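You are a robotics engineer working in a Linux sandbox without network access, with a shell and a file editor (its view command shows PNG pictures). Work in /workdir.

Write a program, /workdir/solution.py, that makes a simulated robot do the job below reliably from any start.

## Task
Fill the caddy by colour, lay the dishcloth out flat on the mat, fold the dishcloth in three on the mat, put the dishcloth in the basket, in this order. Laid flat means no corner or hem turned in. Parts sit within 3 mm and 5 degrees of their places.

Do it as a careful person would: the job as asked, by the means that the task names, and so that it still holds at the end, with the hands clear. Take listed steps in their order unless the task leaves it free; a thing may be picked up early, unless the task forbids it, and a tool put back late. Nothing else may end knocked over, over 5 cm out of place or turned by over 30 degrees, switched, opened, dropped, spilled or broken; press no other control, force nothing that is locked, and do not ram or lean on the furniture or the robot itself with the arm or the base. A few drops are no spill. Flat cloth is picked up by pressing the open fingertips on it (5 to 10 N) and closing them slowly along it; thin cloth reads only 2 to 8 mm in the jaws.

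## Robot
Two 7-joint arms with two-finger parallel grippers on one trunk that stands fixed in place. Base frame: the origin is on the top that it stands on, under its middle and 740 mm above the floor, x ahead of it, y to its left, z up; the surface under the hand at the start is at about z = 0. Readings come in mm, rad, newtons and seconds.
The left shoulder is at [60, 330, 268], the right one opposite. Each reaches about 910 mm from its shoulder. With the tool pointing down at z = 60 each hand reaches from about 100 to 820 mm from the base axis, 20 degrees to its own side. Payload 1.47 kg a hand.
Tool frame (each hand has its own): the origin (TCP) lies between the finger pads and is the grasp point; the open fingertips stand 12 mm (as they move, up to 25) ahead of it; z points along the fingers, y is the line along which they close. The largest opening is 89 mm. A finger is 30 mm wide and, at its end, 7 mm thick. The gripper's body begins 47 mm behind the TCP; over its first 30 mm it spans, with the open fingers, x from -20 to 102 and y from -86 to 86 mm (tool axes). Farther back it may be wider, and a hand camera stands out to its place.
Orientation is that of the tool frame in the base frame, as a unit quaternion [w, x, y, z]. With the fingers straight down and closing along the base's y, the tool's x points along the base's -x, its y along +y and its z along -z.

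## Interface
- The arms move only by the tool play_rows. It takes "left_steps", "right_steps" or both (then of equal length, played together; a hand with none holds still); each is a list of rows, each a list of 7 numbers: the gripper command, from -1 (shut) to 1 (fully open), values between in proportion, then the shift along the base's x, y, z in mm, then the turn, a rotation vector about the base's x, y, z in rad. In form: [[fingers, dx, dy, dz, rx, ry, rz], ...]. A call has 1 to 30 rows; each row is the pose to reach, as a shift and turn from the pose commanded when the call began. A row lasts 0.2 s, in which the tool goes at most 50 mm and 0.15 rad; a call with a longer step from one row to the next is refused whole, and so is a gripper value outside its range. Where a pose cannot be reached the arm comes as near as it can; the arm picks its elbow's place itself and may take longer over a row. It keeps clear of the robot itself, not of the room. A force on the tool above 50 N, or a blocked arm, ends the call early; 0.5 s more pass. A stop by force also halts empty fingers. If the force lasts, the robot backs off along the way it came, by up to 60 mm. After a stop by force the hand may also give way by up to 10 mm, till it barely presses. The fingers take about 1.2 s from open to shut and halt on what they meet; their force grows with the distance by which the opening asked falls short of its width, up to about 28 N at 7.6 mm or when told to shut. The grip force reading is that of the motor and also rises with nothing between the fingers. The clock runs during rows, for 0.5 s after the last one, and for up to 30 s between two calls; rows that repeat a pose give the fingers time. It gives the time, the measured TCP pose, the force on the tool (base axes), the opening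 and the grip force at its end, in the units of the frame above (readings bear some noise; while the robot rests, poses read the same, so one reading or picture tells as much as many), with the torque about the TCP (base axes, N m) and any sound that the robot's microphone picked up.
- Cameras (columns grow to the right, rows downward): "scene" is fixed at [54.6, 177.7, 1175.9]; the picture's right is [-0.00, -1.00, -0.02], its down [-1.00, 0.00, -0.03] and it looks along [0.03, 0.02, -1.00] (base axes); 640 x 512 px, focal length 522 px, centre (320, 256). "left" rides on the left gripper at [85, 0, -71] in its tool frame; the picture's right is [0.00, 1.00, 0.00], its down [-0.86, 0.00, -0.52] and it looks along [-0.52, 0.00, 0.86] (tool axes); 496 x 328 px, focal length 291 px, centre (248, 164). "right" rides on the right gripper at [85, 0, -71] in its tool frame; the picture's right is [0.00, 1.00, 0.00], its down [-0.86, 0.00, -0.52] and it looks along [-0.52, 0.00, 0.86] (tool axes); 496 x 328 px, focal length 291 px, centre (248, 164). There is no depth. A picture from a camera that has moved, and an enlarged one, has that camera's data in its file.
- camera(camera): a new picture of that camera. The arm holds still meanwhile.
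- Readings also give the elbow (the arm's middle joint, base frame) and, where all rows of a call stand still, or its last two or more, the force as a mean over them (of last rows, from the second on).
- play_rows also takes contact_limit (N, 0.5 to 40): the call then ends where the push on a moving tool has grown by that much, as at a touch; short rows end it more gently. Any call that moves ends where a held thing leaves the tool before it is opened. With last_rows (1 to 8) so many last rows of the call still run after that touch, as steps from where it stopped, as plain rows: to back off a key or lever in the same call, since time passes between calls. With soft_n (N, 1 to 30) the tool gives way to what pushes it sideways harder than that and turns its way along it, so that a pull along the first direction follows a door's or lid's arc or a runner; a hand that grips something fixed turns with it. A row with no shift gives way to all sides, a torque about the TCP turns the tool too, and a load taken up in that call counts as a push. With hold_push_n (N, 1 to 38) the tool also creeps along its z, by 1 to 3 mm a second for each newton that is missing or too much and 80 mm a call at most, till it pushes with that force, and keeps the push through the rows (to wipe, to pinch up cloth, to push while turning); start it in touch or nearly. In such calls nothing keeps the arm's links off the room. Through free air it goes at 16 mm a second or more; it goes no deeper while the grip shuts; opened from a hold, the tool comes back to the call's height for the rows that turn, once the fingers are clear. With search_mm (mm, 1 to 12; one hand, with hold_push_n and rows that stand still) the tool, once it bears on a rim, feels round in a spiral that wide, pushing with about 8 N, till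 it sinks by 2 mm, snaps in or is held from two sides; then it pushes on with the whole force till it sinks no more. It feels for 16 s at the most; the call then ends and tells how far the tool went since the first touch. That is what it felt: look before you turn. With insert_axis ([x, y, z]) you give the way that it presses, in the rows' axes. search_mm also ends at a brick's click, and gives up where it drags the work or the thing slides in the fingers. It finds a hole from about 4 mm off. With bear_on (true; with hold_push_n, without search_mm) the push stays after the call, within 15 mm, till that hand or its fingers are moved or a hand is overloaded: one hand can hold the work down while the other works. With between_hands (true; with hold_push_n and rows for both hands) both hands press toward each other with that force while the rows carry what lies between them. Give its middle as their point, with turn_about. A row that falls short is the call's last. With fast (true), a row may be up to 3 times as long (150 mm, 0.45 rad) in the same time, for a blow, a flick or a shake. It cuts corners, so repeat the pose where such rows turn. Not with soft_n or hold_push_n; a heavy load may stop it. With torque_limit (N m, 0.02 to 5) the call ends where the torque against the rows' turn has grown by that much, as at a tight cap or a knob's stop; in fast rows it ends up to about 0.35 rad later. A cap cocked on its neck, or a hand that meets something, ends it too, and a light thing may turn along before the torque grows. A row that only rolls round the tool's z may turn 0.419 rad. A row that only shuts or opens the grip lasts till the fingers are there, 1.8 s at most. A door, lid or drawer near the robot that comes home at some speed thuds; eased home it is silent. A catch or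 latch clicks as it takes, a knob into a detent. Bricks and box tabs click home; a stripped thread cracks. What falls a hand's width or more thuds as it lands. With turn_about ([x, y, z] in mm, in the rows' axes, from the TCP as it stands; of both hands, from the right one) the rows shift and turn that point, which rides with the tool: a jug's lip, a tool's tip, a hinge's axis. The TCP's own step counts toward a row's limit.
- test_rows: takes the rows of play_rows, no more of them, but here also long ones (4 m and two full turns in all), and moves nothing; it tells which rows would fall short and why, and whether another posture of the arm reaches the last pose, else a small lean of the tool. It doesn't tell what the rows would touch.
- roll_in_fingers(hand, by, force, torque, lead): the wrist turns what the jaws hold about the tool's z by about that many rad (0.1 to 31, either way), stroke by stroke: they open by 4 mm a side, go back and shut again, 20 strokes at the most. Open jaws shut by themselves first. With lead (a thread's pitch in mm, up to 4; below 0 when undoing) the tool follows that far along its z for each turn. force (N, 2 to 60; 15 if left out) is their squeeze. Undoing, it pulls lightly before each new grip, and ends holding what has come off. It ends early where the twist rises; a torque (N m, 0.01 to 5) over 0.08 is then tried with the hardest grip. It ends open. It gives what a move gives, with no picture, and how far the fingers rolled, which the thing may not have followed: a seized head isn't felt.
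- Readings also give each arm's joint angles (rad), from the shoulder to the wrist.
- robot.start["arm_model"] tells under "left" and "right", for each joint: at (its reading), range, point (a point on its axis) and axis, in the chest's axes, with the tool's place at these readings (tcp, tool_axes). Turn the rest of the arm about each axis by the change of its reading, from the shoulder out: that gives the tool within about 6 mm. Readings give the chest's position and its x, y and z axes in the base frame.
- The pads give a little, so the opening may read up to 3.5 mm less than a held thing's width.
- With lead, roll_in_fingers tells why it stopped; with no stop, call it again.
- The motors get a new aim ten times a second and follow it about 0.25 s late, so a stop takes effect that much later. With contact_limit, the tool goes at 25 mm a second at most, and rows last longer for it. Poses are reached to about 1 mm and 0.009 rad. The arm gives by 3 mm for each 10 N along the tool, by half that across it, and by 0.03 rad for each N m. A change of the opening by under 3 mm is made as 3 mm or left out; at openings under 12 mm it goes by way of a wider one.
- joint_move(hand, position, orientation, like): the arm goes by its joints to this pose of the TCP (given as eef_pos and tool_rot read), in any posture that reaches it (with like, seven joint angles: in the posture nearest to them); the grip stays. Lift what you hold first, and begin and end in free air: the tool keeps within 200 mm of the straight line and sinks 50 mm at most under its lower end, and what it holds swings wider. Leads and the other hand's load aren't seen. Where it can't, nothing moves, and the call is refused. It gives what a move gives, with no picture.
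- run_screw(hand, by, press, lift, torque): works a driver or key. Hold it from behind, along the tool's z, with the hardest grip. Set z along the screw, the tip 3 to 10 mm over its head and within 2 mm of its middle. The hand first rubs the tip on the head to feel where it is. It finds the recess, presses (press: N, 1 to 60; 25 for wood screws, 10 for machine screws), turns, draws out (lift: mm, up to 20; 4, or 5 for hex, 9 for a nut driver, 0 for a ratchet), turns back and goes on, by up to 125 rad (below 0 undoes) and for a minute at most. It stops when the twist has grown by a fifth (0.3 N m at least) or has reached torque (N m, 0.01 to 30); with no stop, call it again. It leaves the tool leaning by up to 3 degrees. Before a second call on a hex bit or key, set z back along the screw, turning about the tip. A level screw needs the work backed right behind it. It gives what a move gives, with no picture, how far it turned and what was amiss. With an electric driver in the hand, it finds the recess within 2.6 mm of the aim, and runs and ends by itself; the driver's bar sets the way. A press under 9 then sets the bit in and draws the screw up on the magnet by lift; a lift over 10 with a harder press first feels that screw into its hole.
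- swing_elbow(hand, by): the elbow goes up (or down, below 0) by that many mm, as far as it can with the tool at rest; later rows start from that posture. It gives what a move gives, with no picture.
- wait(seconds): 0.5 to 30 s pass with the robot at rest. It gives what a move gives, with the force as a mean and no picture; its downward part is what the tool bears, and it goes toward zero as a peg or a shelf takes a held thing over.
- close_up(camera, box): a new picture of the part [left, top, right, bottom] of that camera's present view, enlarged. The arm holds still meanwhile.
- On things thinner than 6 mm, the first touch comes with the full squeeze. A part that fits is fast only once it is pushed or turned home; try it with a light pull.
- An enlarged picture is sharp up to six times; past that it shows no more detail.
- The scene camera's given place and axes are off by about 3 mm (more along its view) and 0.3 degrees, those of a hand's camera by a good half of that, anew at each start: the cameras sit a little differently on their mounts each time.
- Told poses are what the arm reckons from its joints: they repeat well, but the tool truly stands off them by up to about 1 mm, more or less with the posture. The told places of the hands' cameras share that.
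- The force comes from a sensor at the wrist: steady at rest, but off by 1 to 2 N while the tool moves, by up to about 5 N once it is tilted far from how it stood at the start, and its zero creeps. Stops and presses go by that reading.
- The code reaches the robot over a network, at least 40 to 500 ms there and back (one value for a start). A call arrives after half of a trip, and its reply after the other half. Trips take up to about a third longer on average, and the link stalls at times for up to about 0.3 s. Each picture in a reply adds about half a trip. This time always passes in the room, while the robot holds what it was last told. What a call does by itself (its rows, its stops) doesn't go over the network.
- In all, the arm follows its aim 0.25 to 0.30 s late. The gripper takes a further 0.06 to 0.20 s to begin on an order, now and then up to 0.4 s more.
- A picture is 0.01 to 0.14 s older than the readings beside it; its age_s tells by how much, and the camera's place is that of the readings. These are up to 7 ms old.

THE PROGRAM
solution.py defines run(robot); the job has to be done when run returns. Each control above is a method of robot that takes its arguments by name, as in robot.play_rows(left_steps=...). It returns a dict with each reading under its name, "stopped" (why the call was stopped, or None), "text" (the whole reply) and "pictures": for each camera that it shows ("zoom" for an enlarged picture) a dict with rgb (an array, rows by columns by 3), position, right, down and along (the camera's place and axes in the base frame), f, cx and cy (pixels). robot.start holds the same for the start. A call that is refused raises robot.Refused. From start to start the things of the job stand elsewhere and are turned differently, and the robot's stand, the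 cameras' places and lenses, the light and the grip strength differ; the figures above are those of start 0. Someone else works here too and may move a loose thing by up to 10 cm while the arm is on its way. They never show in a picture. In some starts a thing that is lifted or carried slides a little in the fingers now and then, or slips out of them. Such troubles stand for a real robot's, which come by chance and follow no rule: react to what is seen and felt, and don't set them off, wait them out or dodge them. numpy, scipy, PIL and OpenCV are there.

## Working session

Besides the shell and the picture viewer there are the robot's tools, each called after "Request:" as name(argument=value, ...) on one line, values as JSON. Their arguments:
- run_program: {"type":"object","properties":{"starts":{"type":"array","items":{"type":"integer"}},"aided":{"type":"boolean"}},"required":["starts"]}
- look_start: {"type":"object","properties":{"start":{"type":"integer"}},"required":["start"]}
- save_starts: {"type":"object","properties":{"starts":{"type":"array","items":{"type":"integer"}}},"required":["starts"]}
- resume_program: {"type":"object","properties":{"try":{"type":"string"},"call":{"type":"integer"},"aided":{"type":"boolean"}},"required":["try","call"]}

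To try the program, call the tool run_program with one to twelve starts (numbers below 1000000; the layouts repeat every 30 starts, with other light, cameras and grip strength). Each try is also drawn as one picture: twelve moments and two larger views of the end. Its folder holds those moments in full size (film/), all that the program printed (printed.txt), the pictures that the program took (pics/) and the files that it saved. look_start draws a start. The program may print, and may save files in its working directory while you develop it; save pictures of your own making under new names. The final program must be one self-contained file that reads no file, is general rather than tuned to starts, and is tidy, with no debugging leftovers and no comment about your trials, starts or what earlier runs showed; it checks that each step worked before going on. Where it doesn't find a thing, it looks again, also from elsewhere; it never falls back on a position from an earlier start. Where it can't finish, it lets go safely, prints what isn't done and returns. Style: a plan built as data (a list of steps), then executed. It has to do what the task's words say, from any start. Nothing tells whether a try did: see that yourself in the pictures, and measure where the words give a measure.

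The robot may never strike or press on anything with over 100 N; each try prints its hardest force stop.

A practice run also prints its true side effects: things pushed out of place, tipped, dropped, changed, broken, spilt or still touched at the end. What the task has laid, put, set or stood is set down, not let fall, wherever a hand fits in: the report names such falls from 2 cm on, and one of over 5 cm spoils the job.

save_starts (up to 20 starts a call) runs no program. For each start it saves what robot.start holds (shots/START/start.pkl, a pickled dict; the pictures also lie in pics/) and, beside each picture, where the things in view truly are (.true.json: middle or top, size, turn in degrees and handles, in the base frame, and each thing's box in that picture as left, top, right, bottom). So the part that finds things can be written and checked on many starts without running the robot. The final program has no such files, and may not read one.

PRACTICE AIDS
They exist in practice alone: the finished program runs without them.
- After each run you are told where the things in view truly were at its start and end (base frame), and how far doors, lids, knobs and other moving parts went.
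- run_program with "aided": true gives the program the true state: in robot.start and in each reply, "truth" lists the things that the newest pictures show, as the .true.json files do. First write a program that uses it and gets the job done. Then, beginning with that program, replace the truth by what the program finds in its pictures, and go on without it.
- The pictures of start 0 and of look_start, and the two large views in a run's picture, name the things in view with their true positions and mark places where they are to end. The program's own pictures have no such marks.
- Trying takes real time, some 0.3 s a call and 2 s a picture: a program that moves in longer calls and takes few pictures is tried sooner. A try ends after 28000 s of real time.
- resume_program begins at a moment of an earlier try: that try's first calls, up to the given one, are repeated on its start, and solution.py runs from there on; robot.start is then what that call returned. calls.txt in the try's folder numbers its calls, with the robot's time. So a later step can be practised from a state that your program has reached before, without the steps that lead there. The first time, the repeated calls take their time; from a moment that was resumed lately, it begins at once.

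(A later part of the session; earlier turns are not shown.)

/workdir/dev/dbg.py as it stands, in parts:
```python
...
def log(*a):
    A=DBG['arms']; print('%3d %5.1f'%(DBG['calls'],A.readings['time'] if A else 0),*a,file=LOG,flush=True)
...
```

Request:
run_program(starts=[0,1,2,3,4,5,6,7,10,19,22,24], aided=true)

```text
start 0: the program ran to its end; ended at 292 s after 116 calls; force stops 0; side effects: none; picture: runs/035_start0/film.png
truly, at the start (base frame, mm): mint tin middle [223.0, -126.0, 36.0], turned 129.0 degrees; assam tin middle [440.0, -123.0, 36.0], turned 40.0 degrees; rooibos tin middle [100.0, -140.0, 36.0], turned 160.0 degrees; camomile tin middle [358.0, -137.0, 36.0], turned 84.0 degrees; jasmine tin middle [293.0, -125.0, 36.0], turned 100.0 degrees; dishcloth middle [304.0, 585.0, 23.0], its own corners [[164.0, 529.0, 9.0], [412.0, 515.0, 13.0], [444.0, 644.0, 9.0], [193.0, 675.0, 9.0]], 32% lying open; mat top [280.0, 180.0, 3.0], turned 90.0 degrees; cloth basket top [278.0, 593.0, 8.0], turned 80.0 degrees; basket middle [278.0, 593.0, 21.0], turned 80.0 degrees; tea caddy middle [295.0, -225.0, 14.0], turned 90.0 degrees
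truly, at the end (base frame, mm): mint tin middle [223.0, -126.0, 36.0], turned 129.0 degrees; assam tin middle [440.0, -123.0, 36.0], turned 40.0 degrees; rooibos tin middle [100.0, -140.0, 36.0], turned 160.0 degrees; camomile tin middle [358.0, -137.0, 36.0], turned 84.0 degrees; jasmine tin middle [293.0, -125.0, 36.0], turned 100.0 degrees; dishcloth middle [243.0, 153.0, 12.0], its own corners [[204.0, 349.0, 11.0], [172.0, -33.0, 5.0], [330.0, 136.0, 4.0], [421.0, 261.0, 17.0]], 41% lying open; mat top [280.0, 180.0, 3.0], turned 90.0 degrees; cloth basket top [278.0, 590.0, 8.0], turned 80.0 degrees; basket middle [278.0, 590.0, 21.0], turned 80.0 degrees
0 high 70 pat False swing False tilt 3
Done: find the mat
19 ([90, 183, 205, 307, 401, 417, 2763], 0.59) [[225, 351, 4], [182, -53, 6], [361, 73, 4], [307, 397, 4]] [406 219 328  94] open 0.59 top 38.0
19 pairs []
34 ([80, 215, 230, 244, 335, 405, 2003], 0.59) [[293, 333, 4], [353, -57, 6], [403, 99, 4], [427, 382, 4]] [395 164 284 143] open 0.6 top 31.0
34 pairs [(64, array([327., -73.]), array([224., 316.])), (79, array([371., -52.]), array([224., 316.]))]
Setback: a corner of the cloth could not be pinched
52 ([64, 114, 154, 117, 230, 270, 2083], 0.24) [[395, 18, 13], [349, 229, 14], [327, 105, 8], [461, 65, 4]] [216 126 140  82] open 0.25 top 46.0
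52 pairs []
67 ([56, 158, 185, 268, 350, 420, 1774], 0.46) [[357, 292, 4], [299, -66, 4], [251, 131, 4], [479, 328, 3]] [363 203 301 127] open 0.48 top 35.0
67 pairs [(69, array([323., -94.]), array([281., 286.])), (82, array([323., -94.]), array([469., 329.]))]
93 ([52, 151, 218, 69, 321, 429, 889], 0.49) [[387, 248, 5], [161, -54, 4], [335, 17, 6], [162, 373, 4]] [377 188 396 257] open 0.5 top 40.0
93 pairs [(63, array([142., -54.]), array([383., 244.]))]
116 ([75, 138, 234, 58, 297, 370, 720], 0.4) [[204, 349, 11], [172, -33, 5], [330, 136, 4], [421, 261, 17]] [383 231 155 234] open 0.41 top 34.0
Not done: lay the dishcloth out flat
Not done: fold the dishcloth in three
Not done: put the dishcloth in the basket

start 1: the program ran to its end; ended at 221 s after 86 calls; force stops 0; side effects: none; picture: runs/035_start1/film.png
truly, at the start (base frame, mm): mint tin middle [225.0, -135.0, 36.0], turned 129.0 degrees; assam tin middle [433.0, -124.0, 36.0], turned 53.0 degrees; rooibos tin middle [91.0, -122.0, 36.0], turned 154.0 degrees; camomile tin middle [355.0, -127.0, 36.0], turned 84.0 degrees; jasmine tin middle [290.0, -114.0, 36.0], turned 96.0 degrees; dishcloth middle [280.0, 585.0, 23.0], its own corners [[148.0, 512.0, 9.0], [396.0, 528.0, 13.0], [411.0, 660.0, 9.0], [159.0, 660.0, 9.0]], 32% lying open; mat top [280.0, 180.0, 3.0], turned 90.0 degrees; cloth basket top [254.0, 589.0, 8.0], turned 87.0 degrees; basket middle [254.0, 589.0, 21.0], turned 87.0 degrees; tea caddy middle [295.0, -225.0, 14.0], turned 90.0 degrees
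truly, at the end (base frame, mm): mint tin middle [225.0, -135.0, 36.0], turned 129.0 degrees; assam tin middle [433.0, -124.0, 36.0], turned 53.0 degrees; rooibos tin middle [91.0, -122.0, 36.0], turned 154.0 degrees; camomile tin middle [355.0, -127.0, 36.0], turned 84.0 degrees; jasmine tin middle [290.0, -114.0, 36.0], turned 96.0 degrees; dishcloth middle [229.0, 559.0, 19.0], its own corners [[96.0, 663.0, 17.0], [216.0, 580.0, 24.0], [375.0, 478.0, 47.0], [309.0, 574.0, 18.0]], 28% lying open; mat top [280.0, 180.0, 3.0], turned 90.0 degrees; cloth basket top [254.0, 585.0, 8.0], turned 87.0 degrees; basket middle [254.0, 585.0, 21.0], turned 87.0 degrees
0 high 100 pat True swing False tilt 3
Done: find the mat
19 ([98, 200, 237, 154, 370, 407, 924], 0.59) [[211, 334, 5], [182, -70, 7], [389, 28, 4], [217, 392, 4]] [405 229 403  58] open 0.59 top 48.0
19 pairs [(15, array([385.,  28.]), array([218., 391.]))]
42 before pat [[450, 388, 4], [455, -29, 10], [178, -45, 21], [160, 367, 13]] [417 278 412 291] open 1.0 top 21.0
49 ([293, 298, 302, 413, 415, 421, 649], 0.98) [[450, 388, 4], [455, -29, 10], [180, -42, 17], [160, 367, 13]] [417 275 410 291] open 1.0 top 17.0
Done: lay the dishcloth out flat
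64 ([305, 309, 310, 136, 147, 153, 605], 0.36) [[457, 135, 4], [448, -12, 5], [157, -18, 9], [172, 104, 30]] [147 291 125 288] open 0.36 top 31.0
Done: fold the dishcloth in three
75 packet gap 2.8
77 hang [[338, 73, 399], [363, 62, 301], [318, 7, 95], [359, 117, 166]] [102 218 137 238] open 0.1 top 420.0
86 B ([254, 271, 295, 41, 126, 133, 2988], 0.27) [[96, 663, 17], [216, 580, 24], [375, 478, 47], [309, 574, 18]] [146 190 120 231] open 0.28 top 49.0
86 in basket False
Done: put the dishcloth in the basket

start 2: the program ran to its end; ended at 214 s after 83 calls; force stops 0; side effects: none; picture: runs/035_start2/film.png
truly, at the start (base frame, mm): mint tin middle [222.0, -125.0, 36.0], turned 125.0 degrees; assam tin middle [437.0, -134.0, 36.0], turned 47.0 degrees; rooibos tin middle [99.0, -135.0, 36.0], turned 158.0 degrees; camomile tin middle [365.0, -145.0, 36.0], turned 90.0 degrees; jasmine tin middle [291.0, -129.0, 36.0], turned 105.0 degrees; dishcloth middle [264.0, 593.0, 23.0], its own corners [[139.0, 510.0, 9.0], [384.0, 547.0, 13.0], [388.0, 680.0, 9.0], [137.0, 658.0, 9.0]], 32% lying open; cloth basket top [237.0, 595.0, 8.0], turned 92.0 degrees; basket middle [237.0, 595.0, 21.0], turned 92.0 degrees; tea caddy middle [295.0, -225.0, 14.0], turned 90.0 degrees
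truly, at the end (base frame, mm): mint tin middle [222.0, -125.0, 36.0], turned 125.0 degrees; assam tin middle [437.0, -134.0, 36.0], turned 47.0 degrees; rooibos tin middle [99.0, -135.0, 36.0], turned 158.0 degrees; camomile tin middle [365.0, -145.0, 36.0], turned 90.0 degrees; jasmine tin middle [291.0, -129.0, 36.0], turned 105.0 degrees; dishcloth middle [310.0, 521.0, 25.0], its own corners [[94.0, 641.0, 9.0], [419.0, 493.0, 39.0], [313.0, 375.0, 19.0], [321.0, 544.0, 9.0]], 37% lying open; mat top [280.0, 180.0, 3.0], turned 90.0 degrees; cloth basket top [237.0, 588.0, 8.0], turned 93.0 degrees; basket middle [237.0, 588.0, 21.0], turned 93.0 degrees
0 high 130 pat False swing True tilt 3
Done: find the mat
19 ([125, 201, 249, 138, 403, 408, 604], 0.62) [[228, 354, 4], [190, -53, 4], [393, 30, 4], [244, 408, 4]] [409 219 406  56] open 0.65 top 35.0
19 pairs [(16, array([391.,  30.]), array([243., 406.]))]
45 ([290, 295, 299, 405, 412, 417, 656], 0.97) [[432, 395, 4], [453, -23, 5], [172, -45, 18], [144, 359, 13]] [419 282 405 290] open 1.0 top 18.0
Done: lay the dishcloth out flat
60 ([302, 304, 307, 137, 149, 153, 622], 0.36) [[447, 145, 4], [455, -3, 5], [169, -33, 17], [161, 101, 32]] [148 288 135 291] open 0.37 top 32.0
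Done: fold the dishcloth in three
71 packet gap 1.7
73 hang [[333, 81, 406], [354, 85, 30], [181, -28, 20], [266, 90, 131]] [377 207 183 283] open 0.15 top 412.0
76 WALL left -13 [ 237.8  588.4  155.2 -108.8   -9.     3. ]
83 B ([27, 131, 217, 119, 222, 312, 1571], 0.34) [[94, 641, 9], [419, 493, 39], [313, 375, 19], [321, 544, 9]] [358 160 169 247] open 0.37 top 60.0
83 in basket False
Done: put the dishcloth in the basket

start 3: the program ran to its end; ended at 290 s after 115 calls; force stops 0; side effects: none; picture: runs/035_start3/film.png
truly, at the start (base frame, mm): mint tin middle [222.0, -125.0, 36.0], turned 125.0 degrees; assam tin middle [451.0, -119.0, 36.0], turned 44.0 degrees; rooibos tin middle [102.0, -137.0, 36.0], turned 159.0 degrees; camomile tin middle [365.0, -124.0, 36.0], turned 72.0 degrees; jasmine tin middle [294.0, -116.0, 36.0], turned 90.0 degrees; dishcloth middle [298.0, 605.0, 23.0], its own corners [[174.0, 520.0, 9.0], [419.0, 561.0, 13.0], [421.0, 694.0, 9.0], [170.0, 668.0, 9.0]], 32% lying open; mat top [280.0, 180.0, 3.0], turned 90.0 degrees; cloth basket top [271.0, 607.0, 8.0], turned 93.0 degrees; basket middle [271.0, 607.0, 21.0], turned 93.0 degrees; tea caddy middle [295.0, -225.0, 14.0], turned 90.0 degrees
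truly, at the end (base frame, mm): mint tin middle [222.0, -125.0, 36.0], turned 125.0 degrees; assam tin middle [451.0, -119.0, 36.0], turned 44.0 degrees; rooibos tin middle [102.0, -137.0, 36.0], turned 159.0 degrees; camomile tin middle [365.0, -124.0, 36.0], turned 72.0 degrees; jasmine tin middle [294.0, -116.0, 36.0], turned 90.0 degrees; dishcloth middle [234.0, 572.0, 22.0], its own corners [[368.0, 556.0, 9.0], [394.0, 527.0, 10.0], [153.0, 542.0, 50.0], [139.0, 679.0, 37.0]], 30% lying open; mat top [280.0, 180.0, 3.0], turned 90.0 degrees; cloth basket top [271.0, 604.0, 8.0], turned 93.0 degrees; basket middle [271.0, 604.0, 21.0], turned 93.0 degrees
0 high 70 pat True swing True tilt 3
Done: find the mat
19 ([101, 197, 233, 148, 393, 405, 755], 0.59) [[223, 343, 8], [189, -55, 4], [391, 36, 4], [228, 404, 6]] [399 222 402  61] open 0.59 top 43.0
19 pairs [(21, array([391.,  38.]), array([229., 405.]))]
42 before pat [[328, 436, 4], [431, 39, 9], [198, -56, 17], [308, 331, 6]] [410 252 402 107] open 0.72 top 25.0
49 ([161, 205, 263, 131, 410, 422, 850], 0.7) [[328, 436, 4], [431, 39, 9], [196, -54, 15], [308, 331, 6]] [410 253 401 107] open 0.72 top 25.0
49 pairs [(5, array([431.,  44.]), array([328., 434.])), (88, array([191., -61.]), array([328., 434.]))]
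69 before pat [[169, 361, 11], [175, -45, 19], [455, -65, 4], [454, 355, 4]] [406 281 420 285] open 0.99 top 20.0
76 ([285, 293, 300, 405, 412, 418, 571], 0.96) [[168, 362, 8], [174, -44, 18], [455, -65, 4], [454, 355, 4]] [406 282 420 286] open 0.99 top 18.0
Done: lay the dishcloth out flat
91 ([298, 305, 311, 141, 151, 155, 739], 0.36) [[173, 115, 25], [172, -23, 17], [455, -49, 4], [463, 100, 7]] [138 284 149 291] open 0.37 top 27.0
Done: fold the dishcloth in three
102 packet gap 8.8
104 hang [[287, 100, 155], [372, 57, 95], [413, 51, 289], [353, 55, 422]] [113 198 146 279] open 0.12 top 423.0
107 WALL left 21 [ 291.   538.1  200.7 -130.5   -6.     3.2]
108 WALL left 2 [ 254.4  570.1  155.4 -130.5   -8.9    4.3]
115 B ([220, 252, 296, 93, 139, 150, 1073], 0.29) [[368, 556, 9], [394, 527, 10], [153, 542, 50], [139, 679, 37]] [ 39 245 138 261] open 0.3 top 50.0
115 in basket False
Done: put the dishcloth in the basket

start 4: the program ran to its end; ended at 376 s after 133 calls; force stops 0; side effects: none; picture: runs/035_start4/film.png
truly, at the start (base frame, mm): mint tin middle [225.0, -129.0, 36.0], turned 122.0 degrees; assam tin middle [441.0, -131.0, 36.0], turned 35.0 degrees; rooibos tin middle [132.0, -139.0, 36.0], turned 164.0 degrees; camomile tin middle [373.0, -130.0, 36.0], turned 74.0 degrees; jasmine tin middle [311.0, -120.0, 36.0], turned 96.0 degrees; dishcloth middle [286.0, 562.0, 23.0], its own corners [[160.0, 481.0, 9.0], [406.0, 513.0, 13.0], [412.0, 646.0, 9.0], [161.0, 629.0, 9.0]], 32% lying open; mat top [280.0, 180.0, 3.0], turned 90.0 degrees; cloth basket top [260.0, 565.0, 8.0], turned 91.0 degrees; basket middle [260.0, 565.0, 21.0], turned 91.0 degrees; tea caddy middle [295.0, -225.0, 14.0], turned 90.0 degrees
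truly, at the end (base frame, mm): mint tin middle [225.0, -129.0, 36.0], turned 122.0 degrees; assam tin middle [441.0, -131.0, 36.0], turned 35.0 degrees; rooibos tin middle [132.0, -139.0, 36.0], turned 164.0 degrees; camomile tin middle [373.0, -130.0, 36.0], turned 74.0 degrees; jasmine tin middle [311.0, -120.0, 36.0], turned 96.0 degrees; dishcloth middle [237.0, 179.0, 9.0], its own corners [[382.0, 82.0, 11.0], [173.0, 397.0, 21.0], [390.0, 283.0, 4.0], [186.0, -37.0, 42.0]], 55% lying open; mat top [280.0, 180.0, 3.0], turned 90.0 degrees; cloth basket top [260.0, 565.0, 8.0], turned 91.0 degrees; basket middle [260.0, 565.0, 21.0], turned 91.0 degrees
0 high 100 pat False swing False tilt 0
Done: find the mat
19 ([70, 178, 201, 293, 382, 423, 2680], 0.55) [[205, 354, 9], [191, -50, 4], [342, 111, 4], [298, 405, 4]] [404 221 297 106] open 0.57 top 37.0
19 pairs []
34 ([65, 147, 188, 185, 370, 426, 1221], 0.43) [[344, 305, 4], [348, -47, 6], [416, 114, 4], [357, 378, 5]] [352 175 271  74] open 0.45 top 37.0
34 pairs [(86, array([326., -60.]), array([256., 315.])), (90, array([326., -60.]), array([355., 381.]))]
60 ([60, 158, 223, 66, 335, 443, 833], 0.54) [[393, 261, 5], [190, -83, 22], [357, 29, 4], [159, 375, 4]] [400 202 399 260] open 0.56 top 34.0
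60 pairs [(71, array([152., -58.]), array([391., 260.]))]
83 ([76, 259, 270, 283, 328, 388, 639], 0.69) [[192, 365, 20], [158, -10, 40], [327, 136, 4], [438, 333, 4]] [377 226 226 249] open 0.7 top 40.0
83 pairs [(110, array([157., -28.]), array([435., 336.]))]
Setback: the cloth does not hang wide between the hands
110 ([62, 144, 174, 255, 400, 437, 1437], 0.47) [[311, 198, 4], [348, 367, 4], [515, 281, -32], [331, -61, 24]] [173 191 392 261] open 0.51 top 41.0
110 pairs [(125, array([333., -66.]), array([398., 373.])), (139, array([333., -66.]), array([345., 361.]))]
133 ([66, 175, 215, 238, 353, 415, 1074], 0.54) [[382, 82, 11], [173, 397, 21], [390, 283, 4], [186, -37, 42]] [378 246 381 231] open 0.55 top 45.0
Not done: lay the dishcloth out flat
Not done: fold the dishcloth in three
Not done: put the dishcloth in the basket

start 5: the program ran to its end; ended at 318 s after 121 calls; force stops 0; side effects: none; picture: runs/035_start5/film.png
truly, at the start (base frame, mm): mint tin middle [222.0, -122.0, 36.0], turned 128.0 degrees; assam tin middle [435.0, -123.0, 36.0], turned 44.0 degrees; rooibos tin middle [113.0, -135.0, 36.0], turned 165.0 degrees; camomile tin middle [361.0, -123.0, 36.0], turned 69.0 degrees; jasmine tin middle [288.0, -120.0, 36.0], turned 89.0 degrees; dishcloth middle [225.0, 587.0, 23.0], its own corners [[100.0, 503.0, 9.0], [345.0, 540.0, 13.0], [349.0, 674.0, 9.0], [98.0, 652.0, 9.0]], 32% lying open; mat top [280.0, 180.0, 3.0], turned 90.0 degrees; cloth basket top [198.0, 589.0, 8.0], turned 92.0 degrees; basket middle [198.0, 589.0, 21.0], turned 92.0 degrees; tea caddy middle [295.0, -225.0, 14.0], turned 90.0 degrees
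truly, at the end (base frame, mm): mint tin middle [222.0, -122.0, 36.0], turned 128.0 degrees; assam tin middle [435.0, -123.0, 36.0], turned 44.0 degrees; rooibos tin middle [113.0, -135.0, 36.0], turned 165.0 degrees; camomile tin middle [360.0, -126.0, 36.0], turned 69.0 degrees; dishcloth middle [283.0, 139.0, 7.0], its own corners [[152.0, 357.0, 15.0], [179.0, -40.0, 4.0], [368.0, -82.0, 6.0], [438.0, 328.0, 7.0]], 88% lying open; mat top [280.0, 180.0, 3.0], turned 90.0 degrees; cloth basket top [198.0, 589.0, 8.0], turned 92.0 degrees; basket middle [198.0, 589.0, 21.0], turned 92.0 degrees
0 high 130 pat True swing False tilt 0
Done: find the mat
19 ([88, 159, 203, 326, 382, 417, 2230], 0.56) [[197, 353, 4], [183, -51, 4], [324, 112, 4], [266, 407, 4]] [404 216 301  88] open 0.58 top 38.0
19 pairs []
34 ([62, 175, 199, 302, 375, 418, 3062], 0.53) [[354, 301, 4], [315, -72, 4], [479, 122, 5], [417, 379, 6]] [375 254 264 100] open 0.54 top 40.0
34 pairs [(88, array([325., -84.]), array([245., 324.])), (107, array([325., -84.]), array([413., 382.]))]
Setback: a corner of the cloth could not be pinched
52 ([62, 156, 182, 198, 223, 250, 1673], 0.31) [[389, 6, 4], [365, 271, 5], [340, 90, 16], [471, 84, 4]] [266 183 132 113] open 0.31 top 63.0
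52 pairs []
67 ([69, 198, 224, 259, 365, 395, 1818], 0.6) [[463, 297, 5], [330, -38, 16], [326, 117, 4], [435, 367, 4]] [361 156 273  75] open 0.61 top 38.0
67 pairs [(105, array([316., -73.]), array([433., 369.]))]
87 before pat [[406, 254, 9], [152, -28, 5], [380, 46, 9], [162, 385, 5]] [380 240 403 277] open 0.57 top 32.0
88 WALL left 24 [ 170.6  389.2   63.8 -269.8  -29.   -12.8]
94 ([73, 169, 219, 236, 357, 446, 1023], 0.57) [[406, 254, 9], [143, -26, 6], [380, 46, 9], [159, 384, 6]] [384 248 404 279] open 0.58 top 30.0
94 pairs [(59, array([175., -59.]), array([402., 257.])), (67, array([138., -32.]), array([402., 257.]))]
114 before pat [[153, 358, 15], [183, -38, 4], [368, -82, 6], [438, 328, 7]] [397 190 416 287] open 0.88 top 44.0
121 ([214, 284, 299, 310, 388, 411, 1001], 0.86) [[152, 357, 15], [179, -40, 4], [368, -82, 6], [438, 328, 7]] [398 194 416 288] open 0.88 top 44.0
Not done: lay the dishcloth out flat
Not done: fold the dishcloth in three
Not done: put the dishcloth in the basket

start 6: the program ran to its end; ended at 287 s after 108 calls; force stops 0; side effects: none; picture: runs/035_start6/film.png
truly, at the start (base frame, mm): mint tin middle [222.0, -125.0, 36.0], turned 125.0 degrees; assam tin middle [445.0, -128.0, 36.0], turned 51.0 degrees; rooibos tin middle [139.0, -134.0, 36.0], turned 157.0 degrees; camomile tin middle [369.0, -125.0, 36.0], turned 65.0 degrees; jasmine tin middle [293.0, -134.0, 36.0], turned 101.0 degrees; dishcloth middle [253.0, 607.0, 23.0], its own corners [[153.0, 495.0, 9.0], [382.0, 591.0, 13.0], [353.0, 721.0, 9.0], [115.0, 638.0, 9.0]], 32% lying open; cloth basket top [227.0, 602.0, 8.0], turned 106.0 degrees; basket middle [227.0, 602.0, 21.0], turned 106.0 degrees; tea caddy middle [295.0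, -225.0, 14.0], turned 90.0 degrees
truly, at the end (base frame, mm): mint tin middle [222.0, -125.0, 36.0], turned 125.0 degrees; assam tin middle [445.0, -128.0, 36.0], turned 51.0 degrees; rooibos tin middle [138.0, -136.0, 36.0], turned 156.0 degrees; camomile tin middle [369.0, -125.0, 36.0], turned 65.0 degrees; jasmine tin middle [293.0, -134.0, 36.0], turned 101.0 degrees; dishcloth middle [397.0, 139.0, 9.0], its own corners [[371.0, 281.0, 5.0], [336.0, -59.0, 18.0], [282.0, 139.0, 5.0], [498.0, 359.0, 8.0]], 57% lying open; mat top [280.0, 180.0, 3.0], turned 90.0 degrees; basket middle [227.0, 602.0, 21.0], turned 106.0 degrees
0 high 70 pat False swing True tilt 0
Done: find the mat
19 ([100, 181, 205, 219, 419, 423, 2459], 0.6) [[227, 343, 4], [167, -72, 4], [360, 73, 4], [255, 400, 4]] [419 241 343  64] open 0.62 top 36.0
19 pairs []
34 ([59, 145, 182, 195, 405, 431, 1451], 0.45) [[370, 294, 4], [342, -71, 8], [424, 153, 4], [373, 383, 6]] [366 239 236  89] open 0.47 top 40.0
34 pairs [(97, array([319., -75.]), array([259., 322.])), (102, array([319., -75.]), array([371., 384.]))]
55 WALL left 17 [ 192.3  392.5   24.  -270.1  -21.1  -10. ]
60 ([58, 173, 216, 238, 354, 451, 1221], 0.55) [[398, 258, 4], [167, -82, 9], [376, 47, 4], [174, 389, 10]] [411 246 397 260] open 0.56 top 29.0
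60 pairs []
75 ([51, 126, 174, 172, 385, 466, 1696], 0.44) [[380, 307, 4], [328, -57, 7], [399, 141, 4], [290, 409, 13]] [368 210 289 136] open 0.44 top 34.0
75 pairs [(123, array([333., -62.]), array([239., 362.]))]
Setback: a corner of the cloth could not be pinched
93 ([73, 117, 141, 154, 290, 314, 987], 0.27) [[367, 0, 14], [338, 252, 4], [315, 81, 4], [467, 68, 9]] [254 173 153 121] open 0.27 top 57.0
93 pairs []
108 ([106, 182, 226, 201, 369, 374, 612], 0.56) [[371, 281, 5], [336, -59, 18], [282, 139, 5], [498, 359, 8]] [342 206 308 149] open 0.57 top 33.0
Not done: lay the dishcloth out flat
Not done: fold the dishcloth in three
Not done: put the dishcloth in the basket

start 7: the program ran to its end; ended at 339 s after 126 calls; force stops 0; side effects: none; picture: runs/035_start7/film.png
truly, at the start (base frame, mm): mint tin middle [222.0, -125.0, 36.0], turned 125.0 degrees; assam tin middle [440.0, -130.0, 36.0], turned 47.0 degrees; rooibos tin middle [104.0, -138.0, 36.0], turned -179.0 degrees; camomile tin middle [371.0, -134.0, 36.0], turned 77.0 degrees; jasmine tin middle [311.0, -125.0, 36.0], turned 92.0 degrees; dishcloth middle [308.0, 573.0, 23.0], its own corners [[173.0, 508.0, 9.0], [421.0, 510.0, 13.0], [444.0, 641.0, 9.0], [192.0, 655.0, 9.0]], 32% lying open; mat top [280.0, 180.0, 3.0], turned 90.0 degrees; cloth basket top [282.0, 579.0, 8.0], turned 84.0 degrees; basket middle [282.0, 579.0, 21.0], turned 84.0 degrees
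truly, at the end (base frame, mm): mint tin middle [222.0, -125.0, 36.0], turned 125.0 degrees; assam tin middle [440.0, -130.0, 36.0], turned 47.0 degrees; rooibos tin middle [104.0, -138.0, 36.0], turned -179.0 degrees; camomile tin middle [371.0, -134.0, 36.0], turned 77.0 degrees; jasmine tin middle [311.0, -125.0, 36.0], turned 92.0 degrees; dishcloth middle [237.0, 176.0, 13.0], its own corners [[203.0, 364.0, 33.0], [227.0, -24.0, 4.0], [344.0, 108.0, 4.0], [363.0, 342.0, 4.0]], 39% lying open; mat top [280.0, 180.0, 3.0], turned 90.0 degrees; cloth basket top [282.0, 577.0, 8.0], turned 84.0 degrees; basket middle [282.0, 577.0, 21.0], turned 84.0 degrees
0 high 100 pat True swing True tilt 0
Done: find the mat
19 ([93, 192, 213, 293, 398, 420, 2997], 0.6) [[223, 343, 4], [182, -60, 8], [350, 81, 4], [318, 388, 4]] [405 219 309 105] open 0.59 top 37.0
19 pairs []
34 ([123, 197, 233, 177, 364, 392, 951], 0.61) [[308, 329, 8], [348, -73, 10], [445, 127, 4], [297, 391, 8]] [404 222 303  63] open 0.61 top 42.0
34 pairs [(94, array([330., -80.]), array([212., 305.]))]
Setback: a corner of the cloth could not be pinched
52 ([140, 211, 254, 116, 195, 213, 2269], 0.34) [[401, 11, 4], [328, 235, 6], [270, 102, 4], [450, 71, 4]] [236 145 183  77] open 0.35 top 56.0
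52 pairs []
67 ([45, 148, 211, 71, 346, 460, 1888], 0.49) [[381, 274, 13], [318, -61, 7], [197, 114, 4], [491, 347, 9]] [341 213 375 132] open 0.5 top 37.0
67 pairs [(94, array([364., -59.]), array([326., 302.])), (101, array([327., -84.]), array([326., 302.]))]
92 before pat [[362, 255, 12], [181, -57, 4], [387, 39, 4], [197, 372, 19]] [361 227 384 202] open 0.55 top 35.0
99 ([66, 174, 225, 236, 354, 452, 1125], 0.56) [[362, 255, 12], [181, -61, 4], [387, 39, 4], [190, 374, 17]] [364 229 389 209] open 0.56 top 30.0
99 pairs [(93, array([148., -59.]), array([359., 258.])), (94, array([165., -69.]), array([359., 258.]))]
119 before pat [[200, 362, 34], [227, -24, 4], [344, 108, 4], [363, 342, 4]] [388 176 235 167] open 0.39 top 37.0
126 ([59, 123, 200, 145, 314, 382, 678], 0.39) [[203, 364, 33], [227, -24, 4], [344, 108, 4], [363, 342, 4]] [390 176 235 164] open 0.39 top 37.0
Not done: lay the dishcloth out flat
Not done: fold the dishcloth in three
Not done: put the dishcloth in the basket

start 10: the program ran to its end; ended at 209 s after 81 calls; force stops 0; side effects: none; picture: runs/035_start10/film.png
truly, at the start (base frame, mm): mint tin middle [222.0, -125.0, 36.0], turned 125.0 degrees; assam tin middle [443.0, -120.0, 36.0], turned 44.0 degrees; rooibos tin middle [120.0, -130.0, 36.0], turned 172.0 degrees; camomile tin middle [377.0, -120.0, 36.0], turned 80.0 degrees; jasmine tin middle [302.0, -130.0, 36.0], turned 90.0 degrees; dishcloth middle [197.0, 582.0, 23.0], its own corners [[89.0, 478.0, 9.0], [324.0, 556.0, 13.0], [305.0, 689.0, 9.0], [61.0, 624.0, 9.0]], 32% lying open; cloth basket top [171.0, 579.0, 8.0], turned 102.0 degrees; basket middle [171.0, 579.0, 21.0], turned 102.0 degrees; tea caddy middle [295.0, -225.0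, 14.0], turned 90.0 degrees
truly, at the end (base frame, mm): mint tin middle [222.0, -125.0, 36.0], turned 125.0 degrees; assam tin middle [443.0, -120.0, 36.0], turned 44.0 degrees; rooibos tin middle [120.0, -130.0, 36.0], turned 172.0 degrees; camomile tin middle [377.0, -120.0, 36.0], turned 80.0 degrees; jasmine tin middle [302.0, -130.0, 36.0], turned 90.0 degrees; dishcloth middle [249.0, 461.0, 31.0], its own corners [[146.0, 608.0, 19.0], [302.0, 384.0, 4.0], [262.0, 404.0, 4.0], [315.0, 432.0, 34.0]], 19% lying open; mat top [280.0, 180.0, 3.0], turned 90.0 degrees; cloth basket top [171.0, 579.0, 8.0], turned 102.0 degrees; basket middle [171.0, 579.0, 21.0], turned 102.0 degrees
0 high 100 pat False swing True tilt 3
Done: find the mat
19 ([107, 209, 247, 170, 404, 410, 611], 0.64) [[145, 351, 6], [188, -62, 4], [386, 45, 4], [206, 414, 4]] [415 225 411  88] open 0.67 top 42.0
19 pairs [(17, array([385.,  48.]), array([208., 413.]))]
47 ([287, 294, 298, 409, 413, 417, 644], 0.97) [[434, 397, 4], [455, -23, 4], [177, -46, 21], [146, 366, 13]] [421 279 413 290] open 1.0 top 21.0
Done: lay the dishcloth out flat
62 ([301, 307, 308, 134, 147, 153, 664], 0.35) [[451, 145, 4], [451, -4, 4], [157, -23, 7], [181, 119, 22]] [149 295 145 272] open 0.37 top 34.0
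Done: fold the dishcloth in three
73 packet gap 2.4
75 hang [[334, 93, 400], [339, 108, 50], [200, 25, 13], [363, 103, 143]] [350 166 223 259] open 0.13 top 416.0
78 WALL left -8 [ 207.2  514.   200.6 -121.8  -15.4   -9.7]
79 WALL left -6 [ 203.4  526.   181.9 -121.6  -16.3   -9.8]
79 STOP stopped in row 5 (left hand): the arm was blocked (forearm on something outside); the commanded pose is now th
79 the cloth slipped out of the fingers or the way was blocked
81 B ([50, 85, 128, 98, 256, 270, 978], 0.17) [[146, 608, 19], [302, 384, 4], [262, 404, 4], [315, 432, 34]] [273  45  67 244] open 0.19 top 69.0
Done: put the dishcloth in the basket

start 19: the program ran to its end; ended at 352 s after 142 calls; force stops 0; side effects: none; picture: runs/035_start19/film.png
truly, at the start (base frame, mm): mint tin middle [222.0, -125.0, 36.0], turned 125.0 degrees; assam tin middle [438.0, -137.0, 36.0], turned 52.0 degrees; rooibos tin middle [124.0, -126.0, 36.0], turned 127.0 degrees; camomile tin middle [366.0, -114.0, 36.0], turned 73.0 degrees; jasmine tin middle [301.0, -135.0, 36.0], turned 87.0 degrees; dishcloth middle [213.0, 562.0, 23.0], its own corners [[92.0, 472.0, 9.0], [336.0, 520.0, 13.0], [333.0, 654.0, 9.0], [83.0, 620.0, 9.0]], 33% lying open; mat top [280.0, 180.0, 3.0], turned 90.0 degrees; cloth basket top [186.0, 562.0, 8.0], turned 94.0 degrees; basket middle [186.0, 562.0, 21.0], turned 94.0 degrees; tea caddy middle [295.0, -225.0, 14.0], turned 90.0 degrees
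truly, at the end (base frame, mm): mint tin middle [222.0, -125.0, 36.0], turned 125.0 degrees; assam tin middle [438.0, -137.0, 36.0], turned 52.0 degrees; rooibos tin middle [124.0, -126.0, 36.0], turned 127.0 degrees; camomile tin middle [366.0, -114.0, 36.0], turned 73.0 degrees; jasmine tin middle [301.0, -135.0, 36.0], turned 87.0 degrees; dishcloth middle [259.0, 156.0, 10.0], its own corners [[201.0, 355.0, 12.0], [198.0, -34.0, 4.0], [239.0, 163.0, 19.0], [447.0, 298.0, 4.0]], 51% lying open; mat top [280.0, 180.0, 3.0], turned 90.0 degrees; cloth basket top [186.0, 562.0, 8.0], turned 94.0 degrees; basket middle [186.0, 562.0, 21.0], turned 94.0 degrees
0 high 100 pat True swing True tilt 3
Done: find the mat
19 ([101, 204, 238, 138, 382, 408, 675], 0.62) [[208, 342, 4], [180, -75, 4], [383, 52, 4], [198, 407, 6]] [418 239 400  66] open 0.64 top 37.0
19 pairs []
34 ([76, 179, 210, 225, 372, 418, 2857], 0.57) [[326, 334, 4], [347, -73, 23], [406, 117, 11], [347, 394, 4]] [408 199 283  64] open 0.59 top 32.0
34 pairs [(92, array([343., -79.]), array([211., 319.])), (110, array([343., -79.]), array([349., 395.]))]
Setback: a corner of the cloth could not be pinched
52 ([104, 179, 206, 138, 228, 260, 726], 0.31) [[401, -6, 5], [351, 213, 6], [348, 101, 13], [458, 54, 4]] [225 112 120  83] open 0.32 top 48.0
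52 pairs []
67 ([55, 144, 185, 229, 318, 392, 1301], 0.44) [[384, 312, 4], [312, -39, 17], [316, 145, 4], [431, 369, 4]] [359 185 252  74] open 0.46 top 37.0
67 pairs [(82, array([332., -74.]), array([272., 304.])), (93, array([332., -74.]), array([432., 370.]))]
90 before pat [[398, 254, 5], [164, -44, 10], [361, 37, 11], [185, 393, 5]] [379 213 397 254] open 0.53 top 38.0
91 WALL left 21 [ 172.3  391.5   63.7 -270.3  -28.4  -12.6]
94 WALL left 24 [ 172.1  391.5   87.6 -270.3  -30.2  -13.5]
97 ([51, 157, 215, 244, 348, 444, 962], 0.53) [[398, 254, 5], [162, -39, 6], [361, 37, 11], [190, 393, 4]] [376 213 395 250] open 0.54 top 34.0
97 pairs [(39, array([173., -67.]), array([397., 258.])), (82, array([151., -50.]), array([397., 258.]))]
104 missed right 0.0 [ 180.8  -50.6   21.4 -159.4    0.2    0. ]
120 missed left 0.0 [ 380.   248.9   20.8 -300.1    0.3    0. ]
135 before pat [[199, 356, 8], [184, -36, 9], [249, 170, 12], [447, 298, 4]] [392 216 236 255] open 0.48 top 50.0
142 ([60, 180, 264, 131, 244, 388, 805], 0.5) [[201, 355, 12], [198, -34, 4], [239, 163, 19], [447, 298, 4]] [389 202 248 253] open 0.51 top 35.0
Not done: lay the dishcloth out flat
Not done: fold the dishcloth in three
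Not done: put the dishcloth in the basket

start 22: the program ran to its end; ended at 197 s after 78 calls; force stops 0; side effects: none; picture: runs/035_start22/film.png
truly, at the start (base frame, mm): mint tin middle [222.0, -125.0, 36.0], turned 125.0 degrees; assam tin middle [449.0, -129.0, 36.0], turned 51.0 degrees; rooibos tin middle [121.0, -127.0, 36.0], turned 143.0 degrees; camomile tin middle [360.0, -139.0, 36.0], turned 87.0 degrees; jasmine tin middle [291.0, -117.0, 36.0], turned 96.0 degrees; dishcloth middle [188.0, 595.0, 23.0], its own corners [[55.0, 526.0, 9.0], [303.0, 535.0, 13.0], [322.0, 667.0, 9.0], [70.0, 674.0, 9.0]], 32% lying open; cloth basket top [162.0, 600.0, 8.0], turned 85.0 degrees; tea caddy middle [295.0, -225.0, 14.0], turned 90.0 degrees; basket middle [162.0, 600.0, 21.0], turned 85.0 degrees
truly, at the end (base frame, mm): mint tin middle [222.0, -125.0, 36.0], turned 125.0 degrees; assam tin middle [449.0, -129.0, 36.0], turned 51.0 degrees; rooibos tin middle [121.0, -127.0, 36.0], turned 143.0 degrees; camomile tin middle [360.0, -139.0, 36.0], turned 87.0 degrees; jasmine tin middle [291.0, -117.0, 36.0], turned 96.0 degrees; dishcloth middle [211.0, 459.0, 25.0], its own corners [[301.0, 563.0, 9.0], [179.0, 401.0, 7.0], [264.0, 394.0, 5.0], [289.0, 439.0, 14.0]], 25% lying open; mat top [280.0, 180.0, 3.0], turned 90.0 degrees; cloth basket top [162.0, 600.0, 8.0], turned 85.0 degrees; basket middle [162.0, 600.0, 21.0], turned 85.0 degrees
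0 high 100 pat False swing True tilt 0
Done: find the mat
19 ([107, 212, 243, 181, 409, 417, 576], 0.65) [[173, 351, 4], [189, -53, 4], [378, 52, 4], [211, 417, 4]] [404 216 401  76] open 0.7 top 23.0
19 pairs [(17, array([376.,  53.]), array([212., 419.]))]
45 ([290, 296, 301, 412, 416, 421, 666], 0.98) [[442, 394, 4], [454, -25, 7], [174, -44, 19], [154, 369, 13]] [419 281 414 289] open 1.0 top 19.0
Done: lay the dishcloth out flat
60 ([305, 312, 315, 134, 136, 141, 745], 0.34) [[452, 124, 19], [438, -18, 7], [152, -16, 17], [166, 99, 24]] [143 286 116 287] open 0.35 top 28.0
Done: fold the dishcloth in three
71 packet gap 3.3
73 hang [[332, 68, 417], [280, 5, 56], [217, 27, 15], [351, 95, 144]] [370  78 198 275] open 0.12 top 417.0
76 WALL left 0 [ 200.   506.3  219.7 -139.   -16.9  -14.8]
76 STOP stopped in row 30 (left hand): the arm was blocked (upper arm on something outside); the commanded pose is now
76 the cloth slipped out of the fingers or the way was blocked
78 B ([127, 148, 170, 162, 191, 208, 1491], 0.23) [[301, 563, 9], [179, 401, 7], [264, 394, 5], [289, 439, 14]] [203  85  52 125] open 0.25 top 69.0
Done: put the dishcloth in the basket

start 24: the program ran to its end; ended at 285 s after 114 calls; force stops 0; side effects: none; picture: runs/035_start24/film.png
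truly, at the start (base frame, mm): mint tin middle [222.0, -125.0, 36.0], turned 125.0 degrees; assam tin middle [435.0, -125.0, 36.0], turned 50.0 degrees; rooibos tin middle [132.0, -128.0, 36.0], turned 146.0 degrees; camomile tin middle [364.0, -133.0, 36.0], turned 67.0 degrees; jasmine tin middle [285.0, -136.0, 36.0], turned 92.0 degrees; dishcloth middle [213.0, 594.0, 23.0], its own corners [[68.0, 555.0, 9.0], [312.0, 511.0, 13.0], [359.0, 636.0, 9.0], [114.0, 696.0, 9.0]], 32% lying open; mat top [280.0, 180.0, 3.0], turned 90.0 degrees; cloth basket top [189.0, 604.0, 8.0], turned 73.0 degrees; tea caddy middle [295.0, -225.0, 14.0], turned 90.0 degrees; basket middle [189.0, 604.0, 21.0], turned 73.0 degrees
truly, at the end (base frame, mm): mint tin middle [222.0, -125.0, 36.0], turned 125.0 degrees; assam tin middle [435.0, -125.0, 36.0], turned 50.0 degrees; rooibos tin middle [132.0, -128.0, 36.0], turned 146.0 degrees; camomile tin middle [364.0, -133.0, 36.0], turned 67.0 degrees; jasmine tin middle [285.0, -136.0, 36.0], turned 92.0 degrees; dishcloth middle [184.0, 463.0, 24.0], its own corners [[234.0, 623.0, 15.0], [257.0, 474.0, 1.0], [249.0, 359.0, 9.0], [197.0, 494.0, 1.0]], 25% lying open; mat top [280.0, 180.0, 3.0], turned 90.0 degrees; cloth basket top [188.0, 604.0, 8.0], turned 73.0 degrees; basket middle [188.0, 604.0, 21.0], turned 73.0 degrees
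0 high 70 pat False swing False tilt 3
Done: find the mat
19 ([96, 184, 216, 232, 390, 420, 2096], 0.59) [[208, 342, 4], [180, -73, 5], [286, 122, 4], [210, 409, 4]] [416 222 297  67] open 0.6 top 34.0
19 pairs []
34 ([56, 129, 154, 257, 388, 444, 1285], 0.39) [[349, 323, 12], [342, -70, 5], [407, 143, 4], [341, 374, 8]] [393 223 240  52] open 0.4 top 31.0
34 pairs [(57, array([319., -74.]), array([458., 294.])), (121, array([319., -74.]), array([338., 375.]))]
57 ([202, 217, 230, 382, 393, 410, 553], 0.69) [[239, 352, 4], [204, -50, 4], [380, -21, 12], [343, 389, 4]] [404 179 412 110] open 0.7 top 39.0
57 pairs [(31, array([383., -16.]), array([343., 388.])), (91, array([186., -62.]), array([343., 388.]))]
80 ([288, 298, 300, 413, 414, 421, 704], 0.98) [[448, 379, 8], [453, -36, 4], [174, -47, 19], [161, 364, 15]] [415 280 411 287] open 1.0 top 19.0
Done: lay the dishcloth out flat
95 ([299, 310, 311, 138, 141, 144, 653], 0.34) [[461, 112, 10], [450, -21, 4], [157, -28, 4], [176, 103, 31]] [134 293 135 286] open 0.35 top 31.0
Done: fold the dishcloth in three
106 packet gap 2.8
108 hang [[339, 51, 415], [408, 7, 57], [215, 5, 7], [349, 76, 143]] [367 199 204 273] open 0.11 top 415.0
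111 WALL left -20 [ 186.6  520.3  209.4 -150.6  -14.   -13.2]
112 WALL left -12 [ 181.3  533.4  194.8 -151.5  -14.7  -11.5]
112 STOP stopped in row 4 (left hand): the arm was blocked (forearm on something outside); the commanded pose is now th
112 the cloth slipped out of the fingers or the way was blocked
114 B ([76, 128, 197, 30, 176, 215, 704], 0.23) [[234, 623, 15], [257, 474, 1], [249, 359, 9], [197, 494, 1]] [151 116 145 135] open 0.25 top 79.0
Done: put the dishcloth in the basket
```

```bash
cd /workdir; F=""; for s in 0 4 5 6 7 19; do F="$F $(ls runs/035_start$s/*survey_mat_r.pkl | sed -n '2,7p')"; done; sed -i 's/tile(ims,7,1.0 if len(ims)<22 else 0.85)/tile(ims,int(os.environ.get("COLS",7)),1.0 if len(ims)<22 else 0.85)/' dev/tp1.py; COLS=6 ALL=1 python3 dev/tp1.py $F; python3 - <<'EOF'
import re,numpy as np,glob
for run in ('028','035'):
  for d in sorted(glob.glob(f'runs/{run}_start*')):
    L=open(d+'/log.txt').read().split('\n')
    pic=[l for l in L if 'pic ' in l and 'basket' in l][0]; C=np.array(eval(re.search(r'\[\[.*\]\]',pic).group(0)))
    J=[l for l in L if 'jaws left' in l][:2]
    p=np.array(re.search(r'\[(.*?)\]',J[0]).group(1).split(),float); gap=J[1].split('gap')[1].split()[0]
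    u=np.array([np.cos(np.radians(p[3])),np.sin(np.radians(p[3]))]); o=p[:2]-C[1,:2]
    out=[l for l in L if 'pic ' in l and 'mat_r' in l and '[[' in l]; out=[l for l in out if int(l.split()[0])>12][0]
    print(d[5:],'grip rel corner',(o@u).round(),(o@[-u[1],u[0]]).round(),'open',J[0].split('gap')[1].split()[0],'gap',gap,out.split(']]')[1][:19])
EOF
```

```text
36
028_start0 grip rel corner -15.0 11.0 open 40.9 gap 6.3  [411 239 398  67] 
028_start1 grip rel corner -19.0 11.0 open 39.6 gap 7.6  [412 241 399  63] 
028_start2 grip rel corner -12.0 14.0 open 39.9 gap 6.1  [402 220 395  62] 
028_start3 grip rel corner -13.0 14.0 open 40.7 gap 2.3  [402 225 399  64] 
028_start4 grip rel corner -16.0 22.0 open 40.0 gap 8.1  [404 187 405  44] 
028_start5 grip rel corner -16.0 17.0 open 40.0 gap 2.9  [408 232 400  80] 
028_start6 grip rel corner -18.0 14.0 open 39.6 gap 2.4  [259  94 333 156] 
028_start7 grip rel corner -21.0 9.0 open 39.7 gap 6.7  [402 221 394  71] 
035_start0 grip rel corner -10.0 11.0 open 45.5 gap 2.4  [406 219 328  94] 
035_start1 grip rel corner -17.0 9.0 open 46.0 gap 8.0  [405 229 403  58] 
035_start10 grip rel corner -10.0 12.0 open 46.0 gap 6.4  [415 225 411  88] 
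035_start19 grip rel corner -15.0 11.0 open 46.1 gap 2.9  [418 239 400  66] 
035_start2 grip rel corner -11.0 10.0 open 46.0 gap 33.6  [409 219 406  56] 
035_start22 grip rel corner -16.0 12.0 open 45.5 gap 3.0  [404 216 401  76] 
035_start24 grip rel corner -12.0 11.0 open 45.6 gap 2.4  [416 222 297  67] 
035_start3 grip rel corner -14.0 11.0 open 45.6 gap 5.7  [399 222 402  61] 
035_start4 grip rel corner -13.0 12.0 open 45.9 gap 9.2  [404 221 297 106] 
035_start5 grip rel corner -13.0 13.0 open 46.1 gap 2.9  [404 216 301  88] 
035_start6 grip rel corner -16.0 10.0 open 45.6 gap 6.4  [419 241 343  64] 
035_start7 grip rel corner -17.0 11.0 open 46.1 gap 2.3  [405 219 309 105] 
```

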